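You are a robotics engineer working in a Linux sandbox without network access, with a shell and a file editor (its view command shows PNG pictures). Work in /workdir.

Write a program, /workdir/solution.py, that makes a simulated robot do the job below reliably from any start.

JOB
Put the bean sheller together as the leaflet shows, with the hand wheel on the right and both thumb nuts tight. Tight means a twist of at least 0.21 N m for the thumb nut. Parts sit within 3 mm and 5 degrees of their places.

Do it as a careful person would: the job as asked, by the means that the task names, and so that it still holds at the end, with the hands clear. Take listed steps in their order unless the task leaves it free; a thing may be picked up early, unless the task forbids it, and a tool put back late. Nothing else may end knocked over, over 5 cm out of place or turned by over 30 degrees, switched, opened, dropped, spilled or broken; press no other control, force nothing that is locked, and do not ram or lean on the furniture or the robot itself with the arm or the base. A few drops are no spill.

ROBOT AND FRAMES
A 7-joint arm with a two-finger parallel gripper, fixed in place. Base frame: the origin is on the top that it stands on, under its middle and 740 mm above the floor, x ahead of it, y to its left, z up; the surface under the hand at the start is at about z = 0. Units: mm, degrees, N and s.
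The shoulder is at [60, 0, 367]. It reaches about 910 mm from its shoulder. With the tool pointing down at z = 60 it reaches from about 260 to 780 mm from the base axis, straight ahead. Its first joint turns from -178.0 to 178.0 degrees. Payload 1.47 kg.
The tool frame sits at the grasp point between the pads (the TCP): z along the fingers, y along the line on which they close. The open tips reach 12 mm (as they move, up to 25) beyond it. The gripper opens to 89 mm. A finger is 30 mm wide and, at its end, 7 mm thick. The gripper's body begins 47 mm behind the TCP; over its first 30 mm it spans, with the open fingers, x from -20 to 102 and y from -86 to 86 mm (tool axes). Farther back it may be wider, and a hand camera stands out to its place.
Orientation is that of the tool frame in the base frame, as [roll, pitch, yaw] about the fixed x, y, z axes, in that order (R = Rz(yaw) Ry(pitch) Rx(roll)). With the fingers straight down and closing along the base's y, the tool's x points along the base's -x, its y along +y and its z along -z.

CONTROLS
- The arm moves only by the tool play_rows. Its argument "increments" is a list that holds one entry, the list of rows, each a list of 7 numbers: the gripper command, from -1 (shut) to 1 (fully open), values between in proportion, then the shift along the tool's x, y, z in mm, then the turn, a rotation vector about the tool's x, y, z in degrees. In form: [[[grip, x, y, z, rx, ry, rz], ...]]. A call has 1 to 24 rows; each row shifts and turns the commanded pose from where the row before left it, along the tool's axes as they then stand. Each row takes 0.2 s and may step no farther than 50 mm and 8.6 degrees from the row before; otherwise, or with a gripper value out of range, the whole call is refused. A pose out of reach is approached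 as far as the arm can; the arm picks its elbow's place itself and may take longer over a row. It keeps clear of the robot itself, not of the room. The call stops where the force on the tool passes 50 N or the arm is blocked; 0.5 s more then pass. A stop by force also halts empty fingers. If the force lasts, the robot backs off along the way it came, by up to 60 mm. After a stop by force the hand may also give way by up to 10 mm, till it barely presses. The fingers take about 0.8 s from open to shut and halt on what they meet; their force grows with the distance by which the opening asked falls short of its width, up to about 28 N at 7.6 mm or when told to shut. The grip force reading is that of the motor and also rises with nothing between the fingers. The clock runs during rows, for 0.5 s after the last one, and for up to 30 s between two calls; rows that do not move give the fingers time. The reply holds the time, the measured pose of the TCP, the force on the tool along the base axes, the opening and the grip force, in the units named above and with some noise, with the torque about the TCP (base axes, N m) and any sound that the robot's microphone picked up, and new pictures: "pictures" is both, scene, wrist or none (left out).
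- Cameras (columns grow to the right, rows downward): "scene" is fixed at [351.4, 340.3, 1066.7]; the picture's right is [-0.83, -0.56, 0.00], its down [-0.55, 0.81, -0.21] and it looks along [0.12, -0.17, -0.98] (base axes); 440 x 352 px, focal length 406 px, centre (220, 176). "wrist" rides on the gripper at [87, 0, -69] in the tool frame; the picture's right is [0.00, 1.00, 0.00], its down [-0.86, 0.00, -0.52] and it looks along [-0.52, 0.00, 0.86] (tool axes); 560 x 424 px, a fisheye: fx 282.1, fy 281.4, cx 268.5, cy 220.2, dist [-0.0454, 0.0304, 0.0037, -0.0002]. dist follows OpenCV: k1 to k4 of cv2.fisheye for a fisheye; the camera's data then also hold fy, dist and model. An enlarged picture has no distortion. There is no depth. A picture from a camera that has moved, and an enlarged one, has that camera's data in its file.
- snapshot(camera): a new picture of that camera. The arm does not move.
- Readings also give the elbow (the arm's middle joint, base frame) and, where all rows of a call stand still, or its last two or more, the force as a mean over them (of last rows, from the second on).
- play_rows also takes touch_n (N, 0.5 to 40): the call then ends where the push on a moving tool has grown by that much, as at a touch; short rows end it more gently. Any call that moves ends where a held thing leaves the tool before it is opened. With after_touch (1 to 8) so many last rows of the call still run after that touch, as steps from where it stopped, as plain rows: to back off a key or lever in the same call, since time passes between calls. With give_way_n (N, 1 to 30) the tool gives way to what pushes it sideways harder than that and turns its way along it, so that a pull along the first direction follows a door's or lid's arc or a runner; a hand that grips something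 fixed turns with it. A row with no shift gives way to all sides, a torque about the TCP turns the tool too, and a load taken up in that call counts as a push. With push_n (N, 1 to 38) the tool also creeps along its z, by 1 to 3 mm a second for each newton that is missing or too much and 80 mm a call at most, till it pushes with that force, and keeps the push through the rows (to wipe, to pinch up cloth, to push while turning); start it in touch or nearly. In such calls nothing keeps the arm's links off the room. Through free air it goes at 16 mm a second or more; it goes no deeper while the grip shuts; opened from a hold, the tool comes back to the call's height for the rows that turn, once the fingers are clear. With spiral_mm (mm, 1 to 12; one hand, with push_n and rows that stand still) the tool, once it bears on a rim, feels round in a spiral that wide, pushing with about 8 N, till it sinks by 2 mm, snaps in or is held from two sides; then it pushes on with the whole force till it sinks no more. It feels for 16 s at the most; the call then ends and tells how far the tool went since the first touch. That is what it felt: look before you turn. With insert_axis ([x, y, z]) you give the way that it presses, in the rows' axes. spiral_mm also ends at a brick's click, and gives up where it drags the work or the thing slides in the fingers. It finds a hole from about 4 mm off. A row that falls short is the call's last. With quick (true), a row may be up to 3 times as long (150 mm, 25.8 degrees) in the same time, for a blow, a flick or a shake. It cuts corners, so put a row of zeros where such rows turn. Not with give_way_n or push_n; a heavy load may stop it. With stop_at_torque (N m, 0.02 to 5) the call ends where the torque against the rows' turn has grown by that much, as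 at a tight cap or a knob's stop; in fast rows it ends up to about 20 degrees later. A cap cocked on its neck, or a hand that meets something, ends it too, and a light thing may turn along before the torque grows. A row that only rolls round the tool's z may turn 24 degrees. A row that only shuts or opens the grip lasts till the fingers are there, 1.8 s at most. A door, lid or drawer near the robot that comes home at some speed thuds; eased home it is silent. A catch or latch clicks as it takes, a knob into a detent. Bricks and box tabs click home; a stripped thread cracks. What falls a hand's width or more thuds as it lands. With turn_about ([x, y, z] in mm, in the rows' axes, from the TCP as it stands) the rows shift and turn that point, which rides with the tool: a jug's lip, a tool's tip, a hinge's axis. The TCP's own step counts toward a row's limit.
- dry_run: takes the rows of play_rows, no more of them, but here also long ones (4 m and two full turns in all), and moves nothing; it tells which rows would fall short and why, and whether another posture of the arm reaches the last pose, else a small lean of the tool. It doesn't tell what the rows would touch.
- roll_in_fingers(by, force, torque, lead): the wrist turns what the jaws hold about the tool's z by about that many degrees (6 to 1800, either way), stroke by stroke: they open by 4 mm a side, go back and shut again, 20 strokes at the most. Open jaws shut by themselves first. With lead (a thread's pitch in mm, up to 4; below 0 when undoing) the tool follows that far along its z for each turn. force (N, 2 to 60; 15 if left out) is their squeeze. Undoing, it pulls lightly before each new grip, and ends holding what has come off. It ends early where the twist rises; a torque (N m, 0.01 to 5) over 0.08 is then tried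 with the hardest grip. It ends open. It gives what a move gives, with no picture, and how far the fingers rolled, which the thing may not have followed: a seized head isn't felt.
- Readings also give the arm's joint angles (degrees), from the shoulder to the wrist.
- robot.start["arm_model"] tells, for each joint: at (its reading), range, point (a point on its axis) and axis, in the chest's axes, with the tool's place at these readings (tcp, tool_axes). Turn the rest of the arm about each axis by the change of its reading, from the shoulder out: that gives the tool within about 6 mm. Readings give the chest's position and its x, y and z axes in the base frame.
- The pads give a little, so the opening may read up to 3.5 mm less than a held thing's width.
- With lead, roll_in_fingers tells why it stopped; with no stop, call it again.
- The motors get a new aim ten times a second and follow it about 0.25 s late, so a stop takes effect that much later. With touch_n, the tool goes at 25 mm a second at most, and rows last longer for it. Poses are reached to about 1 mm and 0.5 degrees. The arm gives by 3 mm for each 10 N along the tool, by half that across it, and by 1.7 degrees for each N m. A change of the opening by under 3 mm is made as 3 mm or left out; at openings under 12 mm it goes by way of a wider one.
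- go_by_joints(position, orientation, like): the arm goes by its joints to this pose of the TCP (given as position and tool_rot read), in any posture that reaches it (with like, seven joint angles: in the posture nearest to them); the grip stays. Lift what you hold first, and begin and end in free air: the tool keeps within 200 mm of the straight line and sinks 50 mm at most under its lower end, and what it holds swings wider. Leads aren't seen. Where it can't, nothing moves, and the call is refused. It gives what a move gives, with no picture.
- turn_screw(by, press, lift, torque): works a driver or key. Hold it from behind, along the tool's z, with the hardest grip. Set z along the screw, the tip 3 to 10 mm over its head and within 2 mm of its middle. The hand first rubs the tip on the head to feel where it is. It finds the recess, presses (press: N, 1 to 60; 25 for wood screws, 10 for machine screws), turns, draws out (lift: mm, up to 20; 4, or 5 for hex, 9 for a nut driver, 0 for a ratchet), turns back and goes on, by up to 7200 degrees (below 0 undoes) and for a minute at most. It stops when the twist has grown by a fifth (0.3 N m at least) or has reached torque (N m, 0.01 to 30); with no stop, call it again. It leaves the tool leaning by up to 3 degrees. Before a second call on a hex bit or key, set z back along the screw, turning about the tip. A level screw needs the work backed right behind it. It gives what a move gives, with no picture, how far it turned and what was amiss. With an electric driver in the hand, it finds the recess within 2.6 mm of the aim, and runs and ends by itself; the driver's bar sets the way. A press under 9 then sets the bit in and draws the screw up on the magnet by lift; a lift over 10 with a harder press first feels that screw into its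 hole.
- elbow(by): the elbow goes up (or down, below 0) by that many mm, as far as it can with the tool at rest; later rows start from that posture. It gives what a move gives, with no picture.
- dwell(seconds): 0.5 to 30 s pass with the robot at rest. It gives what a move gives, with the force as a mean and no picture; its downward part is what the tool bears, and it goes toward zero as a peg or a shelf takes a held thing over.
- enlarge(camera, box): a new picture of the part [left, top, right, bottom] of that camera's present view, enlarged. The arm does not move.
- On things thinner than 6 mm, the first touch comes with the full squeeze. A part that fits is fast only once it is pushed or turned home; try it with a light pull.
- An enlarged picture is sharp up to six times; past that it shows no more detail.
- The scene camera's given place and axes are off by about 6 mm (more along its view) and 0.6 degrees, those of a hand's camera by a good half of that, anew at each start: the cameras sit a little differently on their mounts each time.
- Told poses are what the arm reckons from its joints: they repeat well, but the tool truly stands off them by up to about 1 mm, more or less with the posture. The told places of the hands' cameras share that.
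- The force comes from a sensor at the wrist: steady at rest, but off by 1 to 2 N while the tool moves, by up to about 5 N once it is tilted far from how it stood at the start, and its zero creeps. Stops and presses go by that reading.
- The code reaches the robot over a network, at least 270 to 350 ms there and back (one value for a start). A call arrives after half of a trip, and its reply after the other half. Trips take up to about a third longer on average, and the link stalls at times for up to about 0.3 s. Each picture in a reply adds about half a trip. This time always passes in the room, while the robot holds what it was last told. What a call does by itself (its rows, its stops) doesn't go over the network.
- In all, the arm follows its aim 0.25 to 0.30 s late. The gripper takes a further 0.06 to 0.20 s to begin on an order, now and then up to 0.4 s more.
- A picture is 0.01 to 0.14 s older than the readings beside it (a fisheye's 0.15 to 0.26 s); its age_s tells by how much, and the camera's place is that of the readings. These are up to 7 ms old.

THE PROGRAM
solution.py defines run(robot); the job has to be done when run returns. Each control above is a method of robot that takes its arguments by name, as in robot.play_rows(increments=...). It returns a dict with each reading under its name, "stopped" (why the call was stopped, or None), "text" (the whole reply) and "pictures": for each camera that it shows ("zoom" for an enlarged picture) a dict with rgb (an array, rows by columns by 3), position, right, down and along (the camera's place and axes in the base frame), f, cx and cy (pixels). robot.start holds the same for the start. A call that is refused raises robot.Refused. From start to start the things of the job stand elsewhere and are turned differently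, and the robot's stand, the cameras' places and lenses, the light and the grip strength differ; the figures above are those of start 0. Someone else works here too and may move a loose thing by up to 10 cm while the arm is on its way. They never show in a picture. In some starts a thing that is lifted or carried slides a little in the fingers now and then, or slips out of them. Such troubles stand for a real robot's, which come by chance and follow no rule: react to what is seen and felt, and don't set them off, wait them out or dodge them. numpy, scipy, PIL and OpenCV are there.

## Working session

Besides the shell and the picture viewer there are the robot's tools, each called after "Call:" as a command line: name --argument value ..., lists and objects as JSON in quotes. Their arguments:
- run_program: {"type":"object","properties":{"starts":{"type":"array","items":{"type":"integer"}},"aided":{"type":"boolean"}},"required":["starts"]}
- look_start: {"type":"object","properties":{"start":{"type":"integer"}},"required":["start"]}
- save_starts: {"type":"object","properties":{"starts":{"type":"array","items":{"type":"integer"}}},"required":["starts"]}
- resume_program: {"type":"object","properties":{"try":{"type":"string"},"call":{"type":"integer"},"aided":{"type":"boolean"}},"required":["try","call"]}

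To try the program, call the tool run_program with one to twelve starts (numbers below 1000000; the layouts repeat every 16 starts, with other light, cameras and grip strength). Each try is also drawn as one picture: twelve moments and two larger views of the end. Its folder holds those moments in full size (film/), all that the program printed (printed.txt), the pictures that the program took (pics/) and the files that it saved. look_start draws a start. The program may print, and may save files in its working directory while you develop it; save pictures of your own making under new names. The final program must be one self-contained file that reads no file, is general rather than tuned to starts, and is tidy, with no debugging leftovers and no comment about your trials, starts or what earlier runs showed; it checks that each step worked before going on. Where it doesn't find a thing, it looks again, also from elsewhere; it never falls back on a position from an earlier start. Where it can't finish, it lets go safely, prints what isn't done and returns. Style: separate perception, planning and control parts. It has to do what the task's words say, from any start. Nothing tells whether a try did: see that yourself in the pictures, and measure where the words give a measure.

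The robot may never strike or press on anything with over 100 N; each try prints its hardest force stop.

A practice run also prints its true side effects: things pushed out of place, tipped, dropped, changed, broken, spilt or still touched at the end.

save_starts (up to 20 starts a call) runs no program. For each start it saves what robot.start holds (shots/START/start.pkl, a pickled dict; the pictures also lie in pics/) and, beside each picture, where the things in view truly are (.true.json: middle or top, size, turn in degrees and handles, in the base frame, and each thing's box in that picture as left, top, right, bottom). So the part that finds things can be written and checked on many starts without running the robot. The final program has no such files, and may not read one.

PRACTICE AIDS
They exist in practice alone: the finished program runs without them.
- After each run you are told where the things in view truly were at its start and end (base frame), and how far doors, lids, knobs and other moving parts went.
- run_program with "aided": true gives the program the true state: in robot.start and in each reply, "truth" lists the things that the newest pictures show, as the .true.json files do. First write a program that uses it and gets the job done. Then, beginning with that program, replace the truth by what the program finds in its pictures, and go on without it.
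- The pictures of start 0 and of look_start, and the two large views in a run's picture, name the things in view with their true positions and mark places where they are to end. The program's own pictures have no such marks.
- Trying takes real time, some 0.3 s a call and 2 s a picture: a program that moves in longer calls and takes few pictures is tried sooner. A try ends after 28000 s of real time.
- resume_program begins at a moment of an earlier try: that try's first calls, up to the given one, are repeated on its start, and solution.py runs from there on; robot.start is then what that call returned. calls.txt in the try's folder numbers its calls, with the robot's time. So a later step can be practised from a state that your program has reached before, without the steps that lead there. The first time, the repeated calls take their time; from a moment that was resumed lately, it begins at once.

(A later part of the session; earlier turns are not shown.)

```bash
cd /workdir && cat src/40_kin.py src/42_plan.py
```

```text
# --------------------------------------------------------------------------
# Planning: the arm's kinematics
# --------------------------------------------------------------------------

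SHOULDER = np.array([60.0, 0, 367])
JOINT_POINTS = SHOULDER + np.array([(0, 0, 0), (0, 0, 0), (0, 0, 293), (52.5, 0, 293), (-25, 0, 635.5),
                                    (-25, 0, 635.5), (-101, 0, 732.5)])
JOINT_AXES = np.array([Z, Y, Z, Y, Z, Y, Z])
JOINT_LOW = np.array([-165, -110, -165, 4, -168, -88, -166])
JOINT_HIGH = np.array([165, 112, 165, 179, 168, 168, 166])
ARM_BALLS = [(3, (52.5, 0, 293), 75), (4, (-25, 0, 380), 60), (4, (-25, 0, 470), 55), (5, (-25, 0, 560), 70),
             (5, (-25, 0, 635.5), 80), (6, (-101, 0, 635.5), 65)]
TOOL_AT_ZERO = pose(SHOULDER + (-101, 0, 882.3), np.diag([-1.0, -1, 1]))
POINTING_DOWN = pose(rotation=np.diag([-1.0, 1, -1]))
CAMERA_ON_TOOL = pose((87, 0, -68.5), unit(np.array([Y, (-0.855, 0, -0.5185), (-0.5185, 0, 0.855)])).T)


def forward(joints):
    """The tool's pose for seven joint angles, and the centres of the balls that stand for the arm."""
    links = [np.eye(4)]
    for point, axis, angle in zip(JOINT_POINTS, JOINT_AXES, joints):
        links.append(links[-1] @ pose(point) @ turn(axis, angle) @ pose(-point))
    balls = [carry(links[link], SHOULDER + point) for link, point, _ in ARM_BALLS]
    return links[-1] @ TOOL_AT_ZERO, np.array(balls)


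def postures(tool):
    """Joint angles that reach a pose, one set for each of many angles of the last joint."""
    tool_x, tool_y, along = tool[:3, :3].T
    on_axis = tool[:3, 3] - 246.8 * along
    outward = on_axis - SHOULDER
    in_plane = np.arctan2(-(outward @ tool_y), outward @ tool_x)
    last = np.tile(in_plane + np.radians(np.arange(-180, 180, 1.5)), 2)
    branch = np.repeat([1, -1], len(last) // 2)[:, None]
    offset = np.cos(last)[:, None] * tool_x - np.sin(last)[:, None] * tool_y
    sixth_axis = np.cross(offset, along)
    to_wrist = outward - 76 * offset
    span = np.linalg.norm(to_wrist, axis=1)
    upper, lower = np.hypot(293, 52.5), np.hypot(342.5, 77.5)
    with np.errstate(invalid="ignore"):
        fourth = (np.arccos((span ** 2 - upper ** 2 - lower ** 2) / (2 * upper * lower))
                  + np.arctan2(52.5, 293) + np.arctan2(77.5, 342.5))
        cos4, sin4 = np.cos(fourth)[:, None], np.sin(fourth)[:, None]
        across, ahead = 52.5 * cos4 - 293 * sin4 - 77.5, 52.5 * sin4 + 293 * cos4 + 342.5
        flat = to_wrist - sixth_axis * np.einsum("ij,ij->i", to_wrist, sixth_axis)[:, None]
        share = ahead / np.linalg.norm(flat, axis=1, keepdims=True)
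        fifth_axis = unit(flat) * share + np.cross(sixth_axis, unit(flat)) * branch * np.sqrt(1 - share ** 2)
    forearm_x = (to_wrist - fifth_axis * ahead) / across
    fourth_axis = np.cross(fifth_axis, forearm_x)
    third_axis = fifth_axis * cos4 - forearm_x * sin4

    def swing(start, end, axis):
        return np.arctan2((np.cross(start, end) * axis).sum(-1), (start * end).sum(-1))

    lean = np.where((np.cross(Z, third_axis) * fourth_axis).sum(1) >= 0, 1, -1)
    second_axis = unit(np.cross(Z, third_axis)) * lean[:, None]
    joints = wrap(np.degrees(np.stack([
        swing(Y, second_axis, Z), swing(Z, third_axis, second_axis), swing(second_axis, fourth_axis, third_axis),
        fourth, swing(fourth_axis, sixth_axis, fifth_axis), swing(fifth_axis, along, sixth_axis), last], 1)))
    return joints[((joints >= JOINT_LOW) & (joints <= JOINT_HIGH)).all(1)]


def awkwardness(joints):
    """How far postures are from the plain one: elbow up, wrist unturned, joints off their limits."""
    joints = np.atleast_2d(joints)
    room = np.minimum(joints - JOINT_LOW, JOINT_HIGH - joints)
    return ((joints[:, 2] / 25) ** 2 + np.minimum((joints[:, 4] / 45) ** 2, 5)
            + (np.maximum(1 - room / 12, 0) ** 2).sum(1) + 0.3 * (joints[:, 6] / 150) ** 2)


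def posture(tool, near=None):
    """The best joint angles for a pose, or those nearest to given ones; None if out of reach."""
    options = postures(tool)
    if not len(options):
        return None
    cost = awkwardness(options) if near is None else ((options - near) ** 2).sum(1)
    return options[cost.argmin()]


# --------------------------------------------------------------------------
# Planning: free room, grips and routes
# --------------------------------------------------------------------------

TRAVEL_HEIGHT = 138.0
LIFT = 12.0
STEEPEST = 62.0
PRESS_OPENING = 13.5
BALL_RADII = np.array([radius for _, _, radius in ARM_BALLS], float)
TUCKED = posture(shift(400, 0, 400) @ turn(Z, 180) @ POINTING_DOWN)


@lru_cache(maxsize=None)
def hand_points(opening):
    fingers = finger_pieces(opening)
    return np.vstack([surface_points(fingers[0::3] + fingers[1::3], 5),
                      surface_points(fingers[2::3] + [HAND_BODY], 7), surface_points(HAND_FITTINGS, 14)])


class Room:
    """Tells how much room the robot has to spare, beyond a margin round each thing."""
    AMPLE = 25.0

    def __init__(self, world, without=None):
        margins = {FRAME: 1.0, REST: 2.0, LEAFLET: 4.0}
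        solids = [(*thing.body, margins.get(thing.kind, 3.0)) for thing in world.things if thing is not without]
        solids += [(*body, 1.0) for body in world.built_bodies()] + [(*body, 6.0) for body in world.clutter]
        solids += [(STAND, np.eye(4), 2.0), (ARM_BASE, np.eye(4), 2.0)]
        self.solids = [(shape, inverse(place), margin) for shape, place, margin in solids]
        self.middles = np.array([carry(place, shape.middle) for shape, place, _ in solids])
        self.radii = np.array([shape.radius + margin for shape, _, margin in solids])
        self.walls = world.walls

    def spare(self, points, radii=0.0):
        radii = np.broadcast_to(radii, len(points))
        least = min([self.AMPLE] + [(points @ normal - radii).min() - offset - 15 for normal, offset in self.walls])
        nearest = np.clip(self.middles, points.min(0), points.max(0))
        close = np.linalg.norm(nearest - self.middles, axis=1) - self.radii - radii.max() < self.AMPLE
        for shape, to_shape, margin in itertools.compress(self.solids, close):
            if shape is ARM_BASE and radii.any():
                continue
            local = carry(to_shape, points)
            near = np.maximum(shape.low - local, local - shape.high).max(1) - radii - margin < least
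            if near.any():
                least = min(least, (shape.distance(local[near]) - radii[near]).min() - margin)
        return least

    def for_hand(self, tool, opening):
        points = carry(tool, hand_points(round(opening)))
        return self.spare(points) if points[:, 2].min() > 1.5 else -1.0

    def for_load(self, tool, load):
        return self.spare(carry(tool @ load.place, load.kind.shape.skin)) if load else self.AMPLE

    def for_arm(self, joints):
        return self.spare(forward(joints)[1], BALL_RADII)


def lowest_point(tool, opening, load=None):
    hand = carry(tool, hand_points(round(opening)))[:, 2].min()
    return min(hand, load.kind.shape.lowest(tool @ load.place)) if load else hand


def tilt(tool):
    return angle_between(tool[:3, 2], -Z)


def between(start, end, step=15.0):
    count = int(np.linalg.norm(end[:3, 3] - start[:3, 3]) / step) + 1
    return [blend(start, end, i / count) for i in range(count + 1)]


@dataclass
class Station:
    """A pose for the tool among the things, and the pose and posture above from which it gets there."""
    tool: np.ndarray
    hover: np.ndarray
    joints: np.ndarray
    cost: float


def station(room, tool, hover, opening, spare=Room.AMPLE):
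    """The station for a straight way between hover and tool, or None if that is blocked or out of reach."""
    spare = min(spare, room.for_hand(tool, opening))
    low = posture(tool) if spare > 0 else None
    high = None if low is None else posture(hover, low)
    if high is None or np.abs(high - low).max() > 60:
        return None
    for place in between(tool, hover)[1:]:
        spare = min(spare, room.for_hand(place, opening))
        if spare <= 0:
            return None
    spare = min(spare, room.for_arm(low), room.for_arm(high))
    cost = tilt_cost(tool) + awkwardness([low, high]).max() + 3 * (1 - min(spare / 12, 1)) ** 2
    return Station(tool, hover, high, cost) if spare > 0 else None


def tilt_cost(tool):
    return (tilt(tool) / 25) ** 2


def table_station(room, kind, place, grip):
    """The station at which a part that lies at this place is picked up or put down."""
    tool, load = place @ grip.tool, Load(kind, inverse(grip.tool), grip)
    if tilt(tool) > STEEPEST or not clears(kind, grip):
        return None
    hover = tool @ shift(z=(TRAVEL_HEIGHT - lowest_point(tool, grip.width, load)) / tool[2, 2])
    found = station(room, tool, hover, grip.opening)
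    if found and all(room.for_load(step, load) > -1.5 for step in between(shift(z=LIFT) @ tool, hover)):
        return found
    return None


@lru_cache(maxsize=None)
def clears(kind, grip):
    """Whether the hand keeps off the part itself, but for the pads' faces."""
    return kind.shape.distance(carry(grip.tool, hand_points(round(grip.width + 5)))).min() > 1.0


def seat_station(room, seat, place, load):
    """The station at which a held part goes straight down to where it is let go."""
    tool, opening = shift(z=seat.release) @ place @ inverse(load.place), load.grip.width + 8
    hover = shift(z=TRAVEL_HEIGHT - lowest_point(tool, opening, load)) @ tool
    if tilt(tool) > 50 or room.for_load(hover, load) <= 0:
        return None
    return station(room, tool, hover, opening)


def press_station(room, place, near):
    """The station at which the finger tips, astride the posts, bear on a seated bearing's flanges."""
    stations = []
    for lean, flip in itertools.product((0, -8, 8, -16, 16, -30, 30), (90, -90)):
        tips = place @ shift(z=BEARING_HEIGHT) @ turn(X, lean) @ turn(Z, flip) @ POINTING_DOWN
        tool = shift(z=15 * np.sin(np.radians(abs(lean)))) @ tips @ shift(z=-tip_reach(PRESS_OPENING))
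        hover = shift(z=TRAVEL_HEIGHT - lowest_point(tool, PRESS_OPENING)) @ tool
        found = station(room, tool, hover, PRESS_OPENING + 2)
        if found:
            stations.append((found.cost + 0.2 * abs(lean) + 0.004 * np.abs(found.joints - near).max(), found))
    return min(stations, key=lambda entry: entry[0])[1] if stations else None


@dataclass
class Transfer:
    """One pick and place; `seat` is None where the part is only set down in a better way."""
    thing: Thing
    grip: Grip
    pick: Station
    goal: np.ndarray
    put: Station
    seat: Seat
    cost: float


def best_transfer(room, thing, grips, goals, put_station, seat=None):
    """The cheapest way to bring a thing to one of the goal poses with one of the grips."""
    options = [(grip.cost + tilt_cost(thing.place @ grip.tool) + tilt_cost(goal @ grip.tool), grip, goal)
               for grip in grips if tilt(thing.place @ grip.tool) < STEEPEST
               for goal in goals if tilt(goal @ grip.tool) < STEEPEST]
    picks, puts, best = {}, {}, None
    for least, grip, goal in sorted(options, key=lambda option: option[0]):
        if best and least >= best.cost - 1:
            break
        if grip not in picks:
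            picks[grip] = table_station(room, thing.kind, thing.place, grip)
        if not picks[grip]:
            continue
        key = (grip.width, *np.round(goal @ grip.tool, 1).flat)
        if key not in puts:
            puts[key] = put_station(goal, grip)
        if puts[key]:
            cost = grip.cost + picks[grip].cost + puts[key].cost
            if not best or cost < best.cost:
                best = Transfer(thing, grip, picks[grip], goal, puts[key], seat, cost)
    return best


def plan_fitting(world, thing, seat, shunned=()):
    room, kind = Room(world, thing), thing.kind
    return best_transfer(room, thing, [grip for grip in kind.grips if grip.fits and grip not in shunned],
                         [world.frame.place @ seat.place @ same for same in kind.alike],
                         lambda goal, grip: seat_station(room, seat, goal, Load(kind, inverse(grip.tool), grip)), seat)


def free_spots(world, room, thing):
    """Spots in easy reach with room for the part and for the hand above it, the nearer ones first."""
    spots = []
    for radius, bearing in itertools.product(range(280, 601, 30), range(-90, 91, 5)):
        spot = carry(pose(SHOULDER * X) @ turn(Z, bearing), radius * X)
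        if all(spot @ normal - offset > 90 for normal, offset in world.table_edges):
            low = room.spare(np.array([spot + 20 * Z]), max(thing.kind.shape.radius, 30) + 20)
            high = room.spare(circle(spot + 110 * Z, 75), 25)
            if min(low, high) > 0:
                way = np.linalg.norm(spot - thing.middle) + np.linalg.norm(spot - world.frame.middle)
                spots.append((0.1 * way - 3 * (low + high) + 0.3 * abs(radius - 400), spot))
    chosen = []
    for _, spot in sorted(spots, key=lambda entry: entry[0]):
        if all(np.linalg.norm(spot - other) > 70 for other in chosen + [thing.middle]):
            chosen.append(spot)
    return chosen[:3]


def plan_setting_down(world, thing, shunned=()):
    """Move a part that can't be built in as it lies to a free spot, as near to upright as one move allows."""
    room, kind = Room(world, thing), thing.kind
    grips = [grip for grip in kind.grips if grip not in shunned]
    leaning = angle_between(thing.place[:3, 2], Z)
    attitudes = [kind.upright] + [fallen for fallen in kind.fallen if angle_between(fallen[:3, 2], Z) < leaning - 45]
    for attitude, spot in itertools.product(attitudes, free_spots(world, room, thing)):
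        goals = [pose(spot) @ turn(Z, yaw) @ kind.lying(attitude) @ same
                 for yaw in range(0, 360, 45) for same in kind.alike if abs(same[2, 2]) < 0.999 or same[0, 0] > 0.999]
        transfer = best_transfer(room, thing, grips, goals, lambda goal, grip: table_station(room, kind, goal, grip))
        if transfer:
            return transfer
    return None


def plan_route(room, start, end, opening, load=None):
    """Postures that lead from one posture to another by straight moves of the joints, or None."""
    def spare(joints):
        tool, balls = forward(joints)
        return min(room.for_hand(tool, opening), room.for_load(tool, load), room.spare(balls, BALL_RADII),
                   lowest_point(tool, opening, load) - TRAVEL_HEIGHT + 16)

    def free(a, b):
        if (*a, *b) not in tested:
            wanted = min(8.0, spare(a) - 1, spare(b) - 1)
            count = int(np.abs((b - a) * (1, 1, 1, 1, 0.5, 0.5, 0.25)).max() / 1.5) + 2
            tested[(*a, *b)] = all(spare(joints) > wanted for joints in np.linspace(a, b, count)[1:-1])
        return tested[(*a, *b)]

    def escapes(joints):
        tool, tucked = forward(joints)[0], np.r_[heading(forward(joints)[0][:3, 3] - SHOULDER), TUCKED[1:6], joints[6]]
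        raised = [(posture(shift(z=rise) @ tool, joints), rise) for rise in (40, 100, 180, 260)]
        ways = [([], 0)] + [([high], rise) for high, rise in raised if high is not None and spare(high) > 0]
        if spare(tucked) > 0:
            ways += [(way + [tucked], cost + 300) for way, cost in ways]
        return ways

    tested = {}
    pairs = sorted(itertools.product(escapes(start), escapes(end)), key=lambda pair: pair[0][1] + pair[1][1])
    for (out, _), (back, _) in pairs:
        route = [start, *out, *back[::-1], end]
        if all(free(a, b) for a, b in zip(route, route[1:])):
            return [joints for a, b in zip(route, route[1:])
                    for joints in np.linspace(a, b, int(np.abs(b - a)[:4].max() / 50) + 2)[1:]]
    return None
```

```bash
cd /workdir && cat src/50_arm.py dev/job0.py; cat t4.py
```

```text
# --------------------------------------------------------------------------
# Control: the arm, the fingers and the hand camera
# --------------------------------------------------------------------------

class Trouble(Exception):
    """A step did not work."""


class Arm:
    """Moves the robot and keeps its readings; `aim` is the pose that it was last told."""
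    FULL_OPENING = 88.8
    GIVE = 0.3  # mm that the arm yields for each newton

    def __init__(self, robot):
        self.robot, self.command = robot, 1.0
        self._note(robot.start)
        self.aim, self.zero = self.tool, self.wrench
        self.camera = Camera(robot.start["pictures"]["wrist"])
        self.camera_on_tool = inverse(self.tool) @ self.camera.told

    def _note(self, reply):
        self.tool = pose(reply["position"], Rotation.from_euler("xyz", reply["tool_rot"], degrees=True).as_matrix())
        self.joints = np.array(reply["joint angles"], float)
        self.wrench = np.r_[reply.get("mean force", reply["force"]), reply["moment"]]
        self.opening, self.stopped, self.at_rest = reply["grip_width"], reply["stopped"], False

    def _near(self, target, distance, angle):
        miss = offset_between(target, self.tool, target[:3, 3])
        return np.linalg.norm(miss[:3]) < distance and np.linalg.norm(miss[3:]) < np.radians(angle)

    def _play(self, places, **options):
        """Play one row for each pose. Rows count to a tenth, so each makes up for the rounding before it."""
        rows, start = [], self.aim
        for place in places:
            change = inverse(self.aim) @ place
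            row = np.round(np.r_[change[:3, 3], np.degrees(rotation_vector(change))], 1)
            self.aim = self.aim @ twist(np.r_[row[:3], np.radians(row[3:])])
            rows.append([self.command, *row.tolist()])
        self._note(self.robot.play_rows(increments=[rows], **options))
        if self.stopped and "row's line" in self.stopped:
            way = self.aim[:3, 3] - start[:3, 3]
            self.aim = blend(start, self.aim, (self.tool[:3, 3] - start[:3, 3]) @ way / max(way @ way, 1e-6))
        elif self.stopped:
            self.aim = self.tool
        return not self.stopped

    def line(self, target, step=30.0, **options):
        """Go straight to a pose, in rows no longer than `step`, and tell whether the tool got there."""
        way = offset_between(self.aim, target, self.aim[:3, 3])
        count = int(max(np.linalg.norm(way[:3]) / step, np.degrees(np.linalg.norm(way[3:])) / 6)) + 1
        places = [blend(self.aim, target, (i + 1) / count) for i in range(count)]
        if not all(self._play(places[first:first + 24], **options) for first in range(0, count, 24)):
            return False
        if not self._near(target, 2.5, 1.5):
            self.settle()
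        return self._near(target, 2.5, 1.5)

    def roll(self, degrees, advance=0.0, **options):
        """Turn about the tool's own axis while advancing along it."""
        count = int(abs(degrees) / 20) + 1
        shares = np.arange(1, count + 1) / count
        return self._play([self.aim @ shift(z=advance * share) @ turn(Z, degrees * share) for share in shares], **options)

    def push_down(self, height, most, slowly_below):
        """Push down, yielding sideways, until the tool is as low as `height` or the force reaches `most`."""
        for _ in range(80):
            left = self.tool[2, 3] - height
            if left < 0.4 or self.push[2] >= most:
                break
            step = np.clip(min((most + 3 - self.push[2]) * self.GIVE, left + 1), 1.5, 4)
            target = shift(*np.clip(self.push[:2] * self.GIVE, -2, 2), -step) @ self.aim
            count = int(step / (0.5 if self.tool[2, 3] < slowly_below else 2)) + 1
            self._play([blend(self.aim, target, (i + 1) / count) for i in range(count)])
            if self.stopped and "left the tool" not in self.stopped:
                break

    def ease_off(self):
        """Take back a push, so that the tool stays where it is but no longer presses."""
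        self.line(pose(self.tool[:3, 3], self.aim[:3, :3]), 4)

    def rise_to(self, height):
        return self.line(shift(z=max(height - self.aim[2, 3], 0)) @ self.aim)

    def swing(self, joints):
        """Go to a posture by the joints, or along the same way by rows if that is refused."""
        target = forward(joints)[0]
        try:
            self._note(self.robot.go_by_joints(
                position=target[:3, 3].tolist(), like=joints.tolist(),
                orientation=Rotation.from_matrix(target[:3, :3]).as_euler("xyz", degrees=True).tolist()))
        except self.robot.Refused:
            way = np.linspace(self.joints, joints, int(np.abs(joints - self.joints).max() / 25) + 2)[1:]
            return all(self.line(forward(step)[0]) for step in way)
        there = not self.stopped and self._near(target, 3, 2)
        self.aim = target if there else self.tool
        return there

    def settle(self):
        """Let the arm come to rest."""
        if not self.at_rest:
            self._note(self.robot.dwell(seconds=0.5))
            self.at_rest = True
            if not self._near(self.aim, 0.9, 0.7) and np.linalg.norm(self.push[:3]) < 2.5:
                self.aim = self.tool

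    def tare(self):
        self.settle()
        self.zero = self.wrench

    @property
    def push(self):
        """The force and torque on the tool since it was last tared."""
        return self.wrench - self.zero

    def open_to(self, width):
        self.command = round(float(np.clip(2 * width / self.FULL_OPENING - 1, -1, 1)), 2)
        self._play([self.aim])

    def shut(self):
        self.open_to(0)

    def _view(self, reply, name):
        return View(reply["pictures"][name], self.camera.mount, [(hand_shape(round(self.opening)), self.tool)])

    def look(self):
        self.settle()
        return self._view(self.robot.snapshot(camera="wrist"), "wrist")

    def look_closely(self, points, margin):
        """An enlarged picture of these points and the margin (mm) round them."""
        self.settle()
        camera = self.camera
        camera.told = self.tool @ self.camera_on_tool
        pixels = camera.project(points)
        middle = (pixels.min(0) + pixels.max(0)) / 2
        if not camera.shows(middle, 5):
            return self.look()
        half = np.maximum(np.ptp(pixels, axis=0) / 2 + margin * camera.pixels_per_mm(points.mean(0)), 35)
        corners = np.r_[np.maximum(middle - half, 0), np.minimum(middle + half, camera.size)]
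        return self._view(self.robot.enlarge(camera="wrist", box=corners.astype(int).tolist()), "zoom")


def check_load(arm, world):
    if world.load and arm.opening < min(world.load.grip.width - 6, 8):
        name, world.load = world.load.kind.name, None
        raise Trouble(f"the {name} slipped out of the fingers")


def travel(arm, world, joints):
    """Go to a posture by a free route."""
    route = plan_route(Room(world), arm.joints, joints, arm.opening, world.load)
    if route is None:
        raise Trouble("the arm has no free way")
    for step in route:
        arrived = arm.swing(step)
        check_load(arm, world)
        if not arrived:
            raise Trouble("the arm did not get where it was sent")


import pickle,traceback,time
np.set_printoptions(suppress=True,precision=2,linewidth=170)
KN={'sheller frame':FRAME,'roller bearing':BEARING,'drive roller':DRIVE_ROLLER,'pressure roller':PRESSURE_ROLLER,'feed chute':CHUTE,'finger guard':GUARD,'thumb nut':NUT,'sheller leaflet':LEAFLET,'roller rest':REST}
def PT(t,z=0): return shift(t['centre'][0],t['centre'][1],z)@turn(Z,t['yaw'])
def thing_of(t):
    k=KN[t['name']];c=t['centre']
    if k is DRIVE_ROLLER: T=PT(t,36)@shift(-8) if c[2]>33 else PT(t)@k.lying(k.upright)
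    elif k is PRESSURE_ROLLER: T=PT(t,c[2])
    else: T=PT(t)
    return Thing(k,T)
LOG=open('log.txt','w');SHOTS=[]
def log(*a): print(*a,file=LOG,flush=True)
def six(a,b,axes=np.eye(3),pivot=None):
    d=offset_between(a,b,a[:3,3] if pivot is None else pivot);return np.r_[d[:3]@axes,np.degrees(d[3:]@axes)].round(2)
class Tap:
    def __init__(s,r): s.r=r;s.start=r.start;s.Refused=r.Refused;s.n=0;s.last=r.start
    def __getattr__(s,name):
        def f(**k):
            try: r=getattr(s.r,name)(**k)
            except s.r.Refused as e: log('   REFUSED',name,e);raise
            s.n+=1
            if 'position' in r: s.last=r
            l=s.last;s.truth=r.get('truth')
            for p in r.get('pictures',{}).values(): SHOTS.append(dict(p,call=s.n,truth=r.get('truth'),tool=pose(l['position'],Rotation.from_euler('xyz',l['tool_rot'],degrees=True).as_matrix()),opening=l['grip_width']))
            if r.get('stopped') and 'as much as was asked' not in r['stopped']: log('   #',s.n,name,r['stopped'][:150])
            return r
        return f
class Job:
    def __init__(s,robot): s.arm=Arm(robot);s.world=World();s.load=None;s.robot=robot
    def travel(s,joints,without=None):
        a=s.arm;r=plan_route(Room(s.world,without),a.joints,joints,a.opening,s.load)
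        if r is None: raise Trouble('no route')
        for q in r:
            if not a.swing(q): log('swing short',a.joints,q,six(forward(q)[0],a.tool))
    def survey(s):
        a=s.arm;a.line(shift(0,0,400-a.tool[2,3])@a.tool);tr={}
        for az in range(-98,71,42):
            a.swing(posture(shift(60,0,0)@turn(Z,az)@shift(330,0,400)@turn(Z,90)@POINTING_DOWN));a.look()
            for t in s.robot.truth:
                if t['name'] in KN: tr[(t['name'],tuple(t['centre']))]=t
        w=s.world;w.things=[thing_of(t) for t in tr.values()];L=w.of_kind(LEAFLET)[0].place
        for nrm,p in((-L[:3,1],carry(L,(0,105,0))),(L[:3,0],carry(L,(-560,0,0)))): w.walls.append((nrm,nrm@p))
        w.table_edges=w.walls+[(L[:3,1],L[:3,1]@carry(L,(0,-690,0)))]
        F=w.frame;az=heading(F.middle-SHOULDER);V=[]
        for j7,z in((120,330),(0,300),(-120,330)):
            s.travel(posture(pose(F.middle*[1,1,0]+[0,0,z])@turn(Z,az+180-j7)@POINTING_DOWN))
            V.append(a.look_closely(carry(F.place,FRAME.shape.corners),12))
        a.camera.mount,F.place=calibrate(FRAME.shape,F.place,V)
        log('mount',six(np.eye(4),a.camera.mount))
    def held(s): return [(s.load.kind.shape,s.arm.tool@s.load.place)] if s.load else []
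    def measure(s,th):
        sh=th.kind.shape;v=s.arm.look_closely(carry(th.place,sh.corners),14);o=s.world.bodies(th)+s.held()
        f=refine(sh,search(sh,th.place,v,o,9,6),[v],o,Leeway((5,5,.6),(.15,.15,5)))
        log(' measure',th.kind.name,len(SHOTS)-1,six(th.place,f.place,th.place[:3,:3]),round(f.support,2));th.place=f.place
    def measure_load(s):
        a,l=s.arm,s.load;a.settle();sh=l.kind.shape;v=a.look_closely(carry(a.tool@l.place,sh.corners),12);ax=a.tool[:3,[2,0,1]];g=a.tool@l.place
        f=refine(sh,search(sh,g,v,(),6,8,ax),[v],(),Leeway((4,4,.5),(.7,.7,4),ax))
        log(' load',len(SHOTS)-1,six(g,f.place,a.tool[:3,:3]),round(f.support,2));l.place=inverse(a.tool)@f.place
    def pick(s,t):
        a=s.arm;th=t.thing
        s.travel(t.pick.joints);a.open_to(t.grip.opening);s.measure(th)
        tool=th.place@t.grip.tool
        a.line(tool@shift(z=-35));ok=a.line(tool,10,touch_n=5);a.shut()
        log(' grip',ok,a.opening,six(tool,a.tool),a.reply['force'])
        s.load=Load(th.kind,inverse(t.grip.tool),t.grip);s.world.things.remove(th)
        a.line(shift(z=LIFT)@tool,6);a.line(t.pick.hover);log(' lifted',a.opening,a.reply['force'])
    def align(s,seat,rel):
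        a,w,l=s.arm,s.world,s.load;F=w.frame;sh=l.kind.shape;a.settle();g=a.tool@l.place
        v=a.look_closely(np.vstack([carry(g,sh.corners),carry(shift(z=seat.entry-8)@F.place@rel,sh.corners)]),16);ax=a.tool[:3,[2,0,1]]
        f=refine(sh,g,[v],w.bodies(),Leeway((1,1,.5),(.7,.7,1.5),ax));l.place=inverse(a.tool)@f.place
        f2=refine(FRAME.shape,F.place,[v],w.bodies(F)+s.held(),Leeway((1,1,.3),(.03,.03,.1)))
        log(' align',len(SHOTS)-1,six(g,f.place,a.tool[:3,:3]),round(f.support,2),six(F.place,f2.place,F.place[:3,:3],(F.place@rel)[:3,3]),round(f2.support,2));F.place=f2.place
    def insert(s,t):
        a,w,seat=s.arm,s.world,t.seat;rel=inverse(w.frame.place)@t.goal
        s.travel(t.put.joints);s.measure_load();s.measure(w.frame)
        goal=w.frame.place@rel;st=seat_station(Room(w),seat,goal,s.load);F=w.frame.place[:3,:3]
        err=lambda: six(w.frame.place@rel,a.tool@s.load.place,F)
        fw=lambda: np.r_[a.push[:3]@F,a.push[3:]@F*100].round(1)
        T=goal@inverse(s.load.place)
        a.line(st.hover);a.line(shift(z=seat.entry+3)@T);s.align(seat,rel);a.tare();log(' entry',err(),'call',s.robot.n)
        T=w.frame.place@rel@inverse(s.load.place)
        for k in range(4):
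            ok=a.line(shift(z=-1.5)@T,3,touch_n=4);a.settle();e=err();log(' down',ok,e,fw(),'call',s.robot.n)
            if seat.kind is not BEARING or abs(e[0])<.4: break
            T=pose(-F[:,0]*e[0]*.8)@T;a.line(shift(z=seat.entry+1)@T,5)
        if seat.kind is NUT:
            for i in range(3):
                txt=a.roll(by=1800,force=15,torque=0.3,lead=1.0);log(' roll',err(),a.opening,a.joints,txt.split('fingers rolled')[-1].replace('\n',' '))
                if a.stopped: break
        elif seat.kind is BEARING:
            room=Room(w);low=next(d for d in range(-5,60) if room.for_hand(shift(z=d)@T,s.load.grip.width+8)>0)
            for h in (seat.entry-16,low):
                left=a.push_down(T[2,3]+h,42);log(' pushed',h,err(),fw())
            a.ease_off();log(' eased',err(),fw())
            if err()[2]>seat.entry-14: raise Trouble('jam')
        elif err()[2]>2: raise Trouble('stuck')
        a.open_to(s.load.grip.width+8);s.load=None
        a.line(shift(z=st.hover[2,3]-a.aim[2,3])@a.aim);goal=w.frame.place@rel
        if seat.kind is BEARING:
            ps=press_station(Room(w),goal,a.joints);s.travel(ps.joints);a.open_to(PRESS_OPENING)
            a.line(shift(z=seat.entry-20)@ps.tool);a.tare();a.line(shift(z=-3)@ps.tool,3,touch_n=4);log(' top',six(ps.tool,a.tool,F),a.opening)
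            left=a.push_down(ps.tool[2,3]-3,40);log(' pressed',six(ps.tool,a.tool,F),fw(),a.opening)
            a.ease_off();a.line(ps.hover)
        s.measure(w.frame);goal=w.frame.place@rel
        sh=seat.kind.shape;v=a.look_closely(carry(goal,sh.corners),14);o=w.bodies()
        f=refine(sh,goal,[v],o,Leeway((1,1,1),(2,2,2)));log(' check',len(SHOTS)-1,six(goal,f.place,F),round(f.support,2))
        w.built[seat]=rel
    def run(s):
        s.survey()
        for seat in SEATS:
            c=[p for p in (plan_fitting(s.world,t,seat) for t in s.world.of_kind(seat.kind)) if p];t=min(c,key=lambda p:p.cost)
            log(seat.name,'call',s.robot.n,t.thing.middle,round(t.cost,1),round(tilt(t.pick.tool)),t.pick.joints.round(),t.put.joints.round())
            s.pick(t);s.insert(t)
def run(robot):
    try: Job(Tap(robot)).run()
    except Exception: log(traceback.format_exc()[-1200:]);print('crash')
    pickle.dump(SHOTS,open('shots.pkl','wb'))
exec(open('lib.py').read())
import json
KN={'sheller frame':FRAME,'roller bearing':BEARING,'drive roller':DRIVE_ROLLER,'pressure roller':PRESSURE_ROLLER,'feed chute':CHUTE,'finger guard':GUARD,'thumb nut':NUT,'sheller leaflet':LEAFLET,'roller rest':REST}
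def thing_of(t):
    k=KN[t['name']];c=t['centre']
    if k is DRIVE_ROLLER: T=PT(t,36)@shift(-8) if c[2]>33 else PT(t)@k.lying(k.upright)
    elif k is PRESSURE_ROLLER: T=PT(t,c[2])
    else: T=PT(t)
    return Thing(k,T)
def layout(n):
    w=World([thing_of(t) for t in truth_of(load(f'01[14]_start{96+n}')) if t['name'] in KN])
    L=w.of_kind(LEAFLET)[0].place
    for nrm,p in((-L[:3,1],carry(L,(0,105,0))),(L[:3,0],carry(L,(-560,0,0)))): w.walls.append((nrm,nrm@p))
    w.table_edges=w.walls+[(L[:3,1],L[:3,1]@carry(L,(0,-690,0)))]
    return w
if __name__=='__main__':
  for n in eval(sys.argv[1]):
    w=layout(n);out=[];t0=time.time();q=TUCKED
    for seat in SEATS:
        c=[p for p in (plan_fitting(w,t,seat) for t in w.of_kind(seat.kind)) if p]
        if not c:
            t1=time.time();c2=[p for p in (plan_setting_down(w,t) for t in w.of_kind(seat.kind)) if p]
            if c2:
                p=min(c2,key=lambda p:p.cost);out.append(f'[STAGE {p.cost:.1f} t{tilt(p.pick.tool):.0f} {p.goal[:2,3].round()} {time.time()-t1:.0f}s]');p.thing.place=p.goal;c=[p for p in [plan_fitting(w,p.thing,seat)] if p]
        if not c: out.append(f'{seat.kind.name[:5]}:'+('NONE' if w.of_kind(seat.kind) else '-'));th=(w.of_kind(seat.kind) or [None])[0]
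        else:
            p=min(c,key=lambda p:p.cost);th=p.thing
            r1=plan_route(Room(w),q,p.pick.joints,p.grip.opening);r2=plan_route(Room(w,th),p.pick.joints,p.put.joints,p.grip.width,Load(th.kind,inverse(p.grip.tool),p.grip));q=p.put.joints
            out.append(f'{seat.kind.name[:5]}:{p.cost:.1f} t{tilt(p.pick.tool):.0f}/{tilt(p.put.tool):.0f} r{len(r1 or [])}{len(r2 or [])}')
        if th: w.things.remove(th)
        w.built[seat]=seat.place
    print(n,round(time.time()-t0),' | '.join(o for o in out if 'NONE' in o or 'STAGE' in o or float(o.split(':')[1].split()[0])>6))
```

View /workdir/start0/pics/000_scene.png

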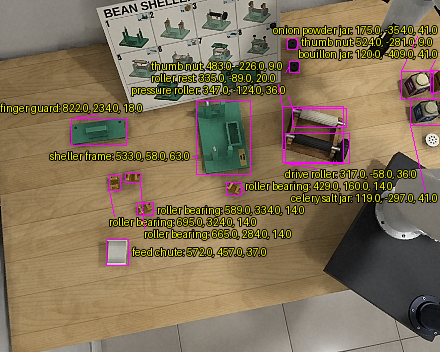

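View /workdir/start0/pics/000_wrist.png

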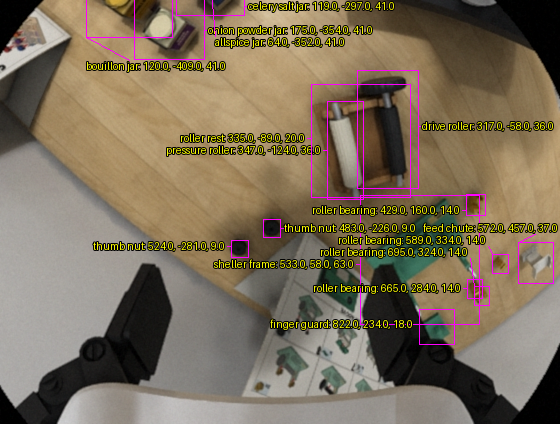

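```bash
cd /workdir && tail -3 runs/024_start111/calls.txt; grep -h "as much as was asked" -r runs/024_start111/*.txt runs/025*/*.txt | head -3; cat solution.py | head -40; ls -la --time-style=full-iso runs | tail -8; ls runs/024_start111; ls -la --time-style=full-iso runs/024_start111/pics | sed -n '4p;$p'
```

```text
380 936.5 s dwell
381 936.9 s enlarge
382 937.9 s enlarge
import numpy as np
np.set_printoptions(suppress=True,precision=2,linewidth=200)
def run(robot):
    log=open('log.txt','w');r=robot.start;OP=2*37/88.8-1
    def show(tag,r): print(tag,r['clock'],r['position'],r['force'],r['moment'],r['grip_width'],round(r['joint angles'][6]),round(r['joint angles'][2]),(r['stopped'] or '')[:70],r.get('sound',''),file=log,flush=True)
    def rows(rs,**k):
        nonlocal r
        r=robot.play_rows(increments=[rs],**k);return r
    show('start',r)
    show('down',rows([[-1,0,0,1,0,0,0]]*4,touch_n=4))
    for s in range(12):
        rows([[OP,0,0,0,0,0,0]]);back=r['joint angles'][6]+140;n=int(back/24)+1
        show('back',rows([[OP,0,0,0,0,0,-back/n]]*n))
        rows([[-1,0,0,0,0,0,0]])
        show('turn',rows([[-1,0,0,.05,0,0,20]]*14,stop_at_torque=.12))
        z=robot.snapshot(camera='wrist');print('    ',[(t['centre'],t['yaw']) for t in z['truth'] if 'nut' in t['name'] and t['centre'][2]>50],file=log)
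        if r['stopped']: break
    print(r['text'],file=log)
    for i in range(30):
        show('fine',rows([[-1,0,0,0,0,0,3]]))
        if r['joint angles'][6]>160:
            rows([[OP,0,0,0,0,0,0]]);rows([[OP,0,0,0,0,0,-20]]*8);rows([[-1,0,0,0,0,0,0]])
    z=robot.snapshot(camera='wrist');print('    ',[(t['centre'],t['yaw']) for t in z['truth'] if 'nut' in t['name'] and t['centre'][2]>50],file=log)
    log.close()
drwxr-xr-x  4 agent agent 4096 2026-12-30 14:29:54.682160414 +0000 018_start111
drwxr-xr-x  3 agent agent 4096 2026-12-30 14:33:52.838149719 +0000 019_start111
drwxr-xr-x  4 agent agent 4096 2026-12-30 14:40:41.998131344 +0000 020_start111
drwxr-xr-x  3 agent agent 4096 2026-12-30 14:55:32.762091341 +0000 021_start111
drwxr-xr-x  4 agent agent 4096 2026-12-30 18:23:21.673531376 +0000 022_start111
drwxr-xr-x  4 agent agent 4096 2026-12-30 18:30:50.437511223 +0000 023_start111
drwxr-xr-x  4 agent agent 4096 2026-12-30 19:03:08.497424186 +0000 024_start111
drwxr-xr-x  4 agent agent 4096 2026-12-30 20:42:32.629156344 +0000 025_start111
calls.txt
film
film.png
log.txt
pics
printed.txt
shots.pkl
solution.py
-rw-r--r-- 1 agent agent    195 1970-01-01 00:00:00.000000000 +0000 000_scene.json
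-rw-r--r-- 1 agent agent 380781 1970-01-01 00:00:00.000000000 +0000 435_zoom.png
```

```bash
cd /workdir && ls -la --time-style=full-iso runs | awk '{print $7,$9}' | cut -c1-8,19- | tr '\n' ';'; echo; for r in 011_start96 014_start104 024_start111 020_start111 023_start111 025_start111; do tail -1 runs/$r/calls.txt; done; cat runs/024_start111/printed.txt | head; grep -rh "as much as was asked" runs/*/log.txt runs/*/printed.txt | cut -c1-400 | sort -u | awk '{ if (length($0)>200) print }' | head -3; awk '{t=$2-p;p=$2;s[$4]+=t;n[$4]++} END{for(k in s) print k,n[k],s[k]}' runs/024_start111/calls.txt
```

```text
 ;20:21:00 .;20:19:35 ..;13:06:41 002_start1;13:08:17 003_start3;13:10:35 004_start3;13:15:16 005_start14;13:17:56 007_start0;13:20:39 008_start14;13:28:45 009_start0;13:30:46 010_start0;13:33:43 011_start100;13:33:42 011_start101;13:33:54 011_start102;13:33:36 011_start103;13:34:00 011_start96;13:33:45 011_start97;13:34:01 011_start98;13:34:01 011_start99;13:43:59 012_start104;13:44:15 012_start105;13:43:55 012_start106;13:44:23 012_start107;13:43:57 012_start108;13:44:15 012_start109;13:43:59 012_start110;13:44:14 012_start111;13:47:00 013_start104;13:57:25 014_start104;13:57:20 014_start105;13:57:23 014_start106;13:57:08 014_start107;13:57:11 014_start108;13:57:08 014_start109;13:57:20 014_start110;13:57:10 014_start111;14:03:50 015_start111;14:21:35 016_start111;14:26:32 017_start111;14:29:54 018_start111;14:33:52 019_start111;14:40:41 020_start111;14:55:32 021_start111;18:23:21 022_start111;18:30:50 023_start111;19:03:08 024_start111;20:42:32 025_start111;
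49 56.0 s enlarge
42 48.8 s enlarge
382 937.9 s enlarge
100 160.3 s play_rows
62 94.8 s dwell
417 639.4 s snapshot
   # 100 play_rows {'touch_n': 5} stopped in row 2: the force on the tool changed by as much as was asked; the commanded pose now lies on the row's line, as far along as the tool got [-0.6, -0.4, -0.1] 
   # 146 play_rows {'touch_n': 5} stopped in row 2: the force on the tool changed by as much as was asked; the commanded pose now lies on the row's line, as far along as the tool got [0.5, -0.2, -1.2] 
   # 168 play_rows {'touch_n': 5} stopped in row 4: the force on the tool changed by as much as was asked; the commanded pose now lies on the row's line, as far along as the tool got [-0.2, -0.5, 0.7] 
roll_in_fingers 6 373.5
snapshot 5 1.7
go_by_joints 38 109.3
dwell 57 78.3
enlarge 63 36.2
play_rows 213 338.9
```

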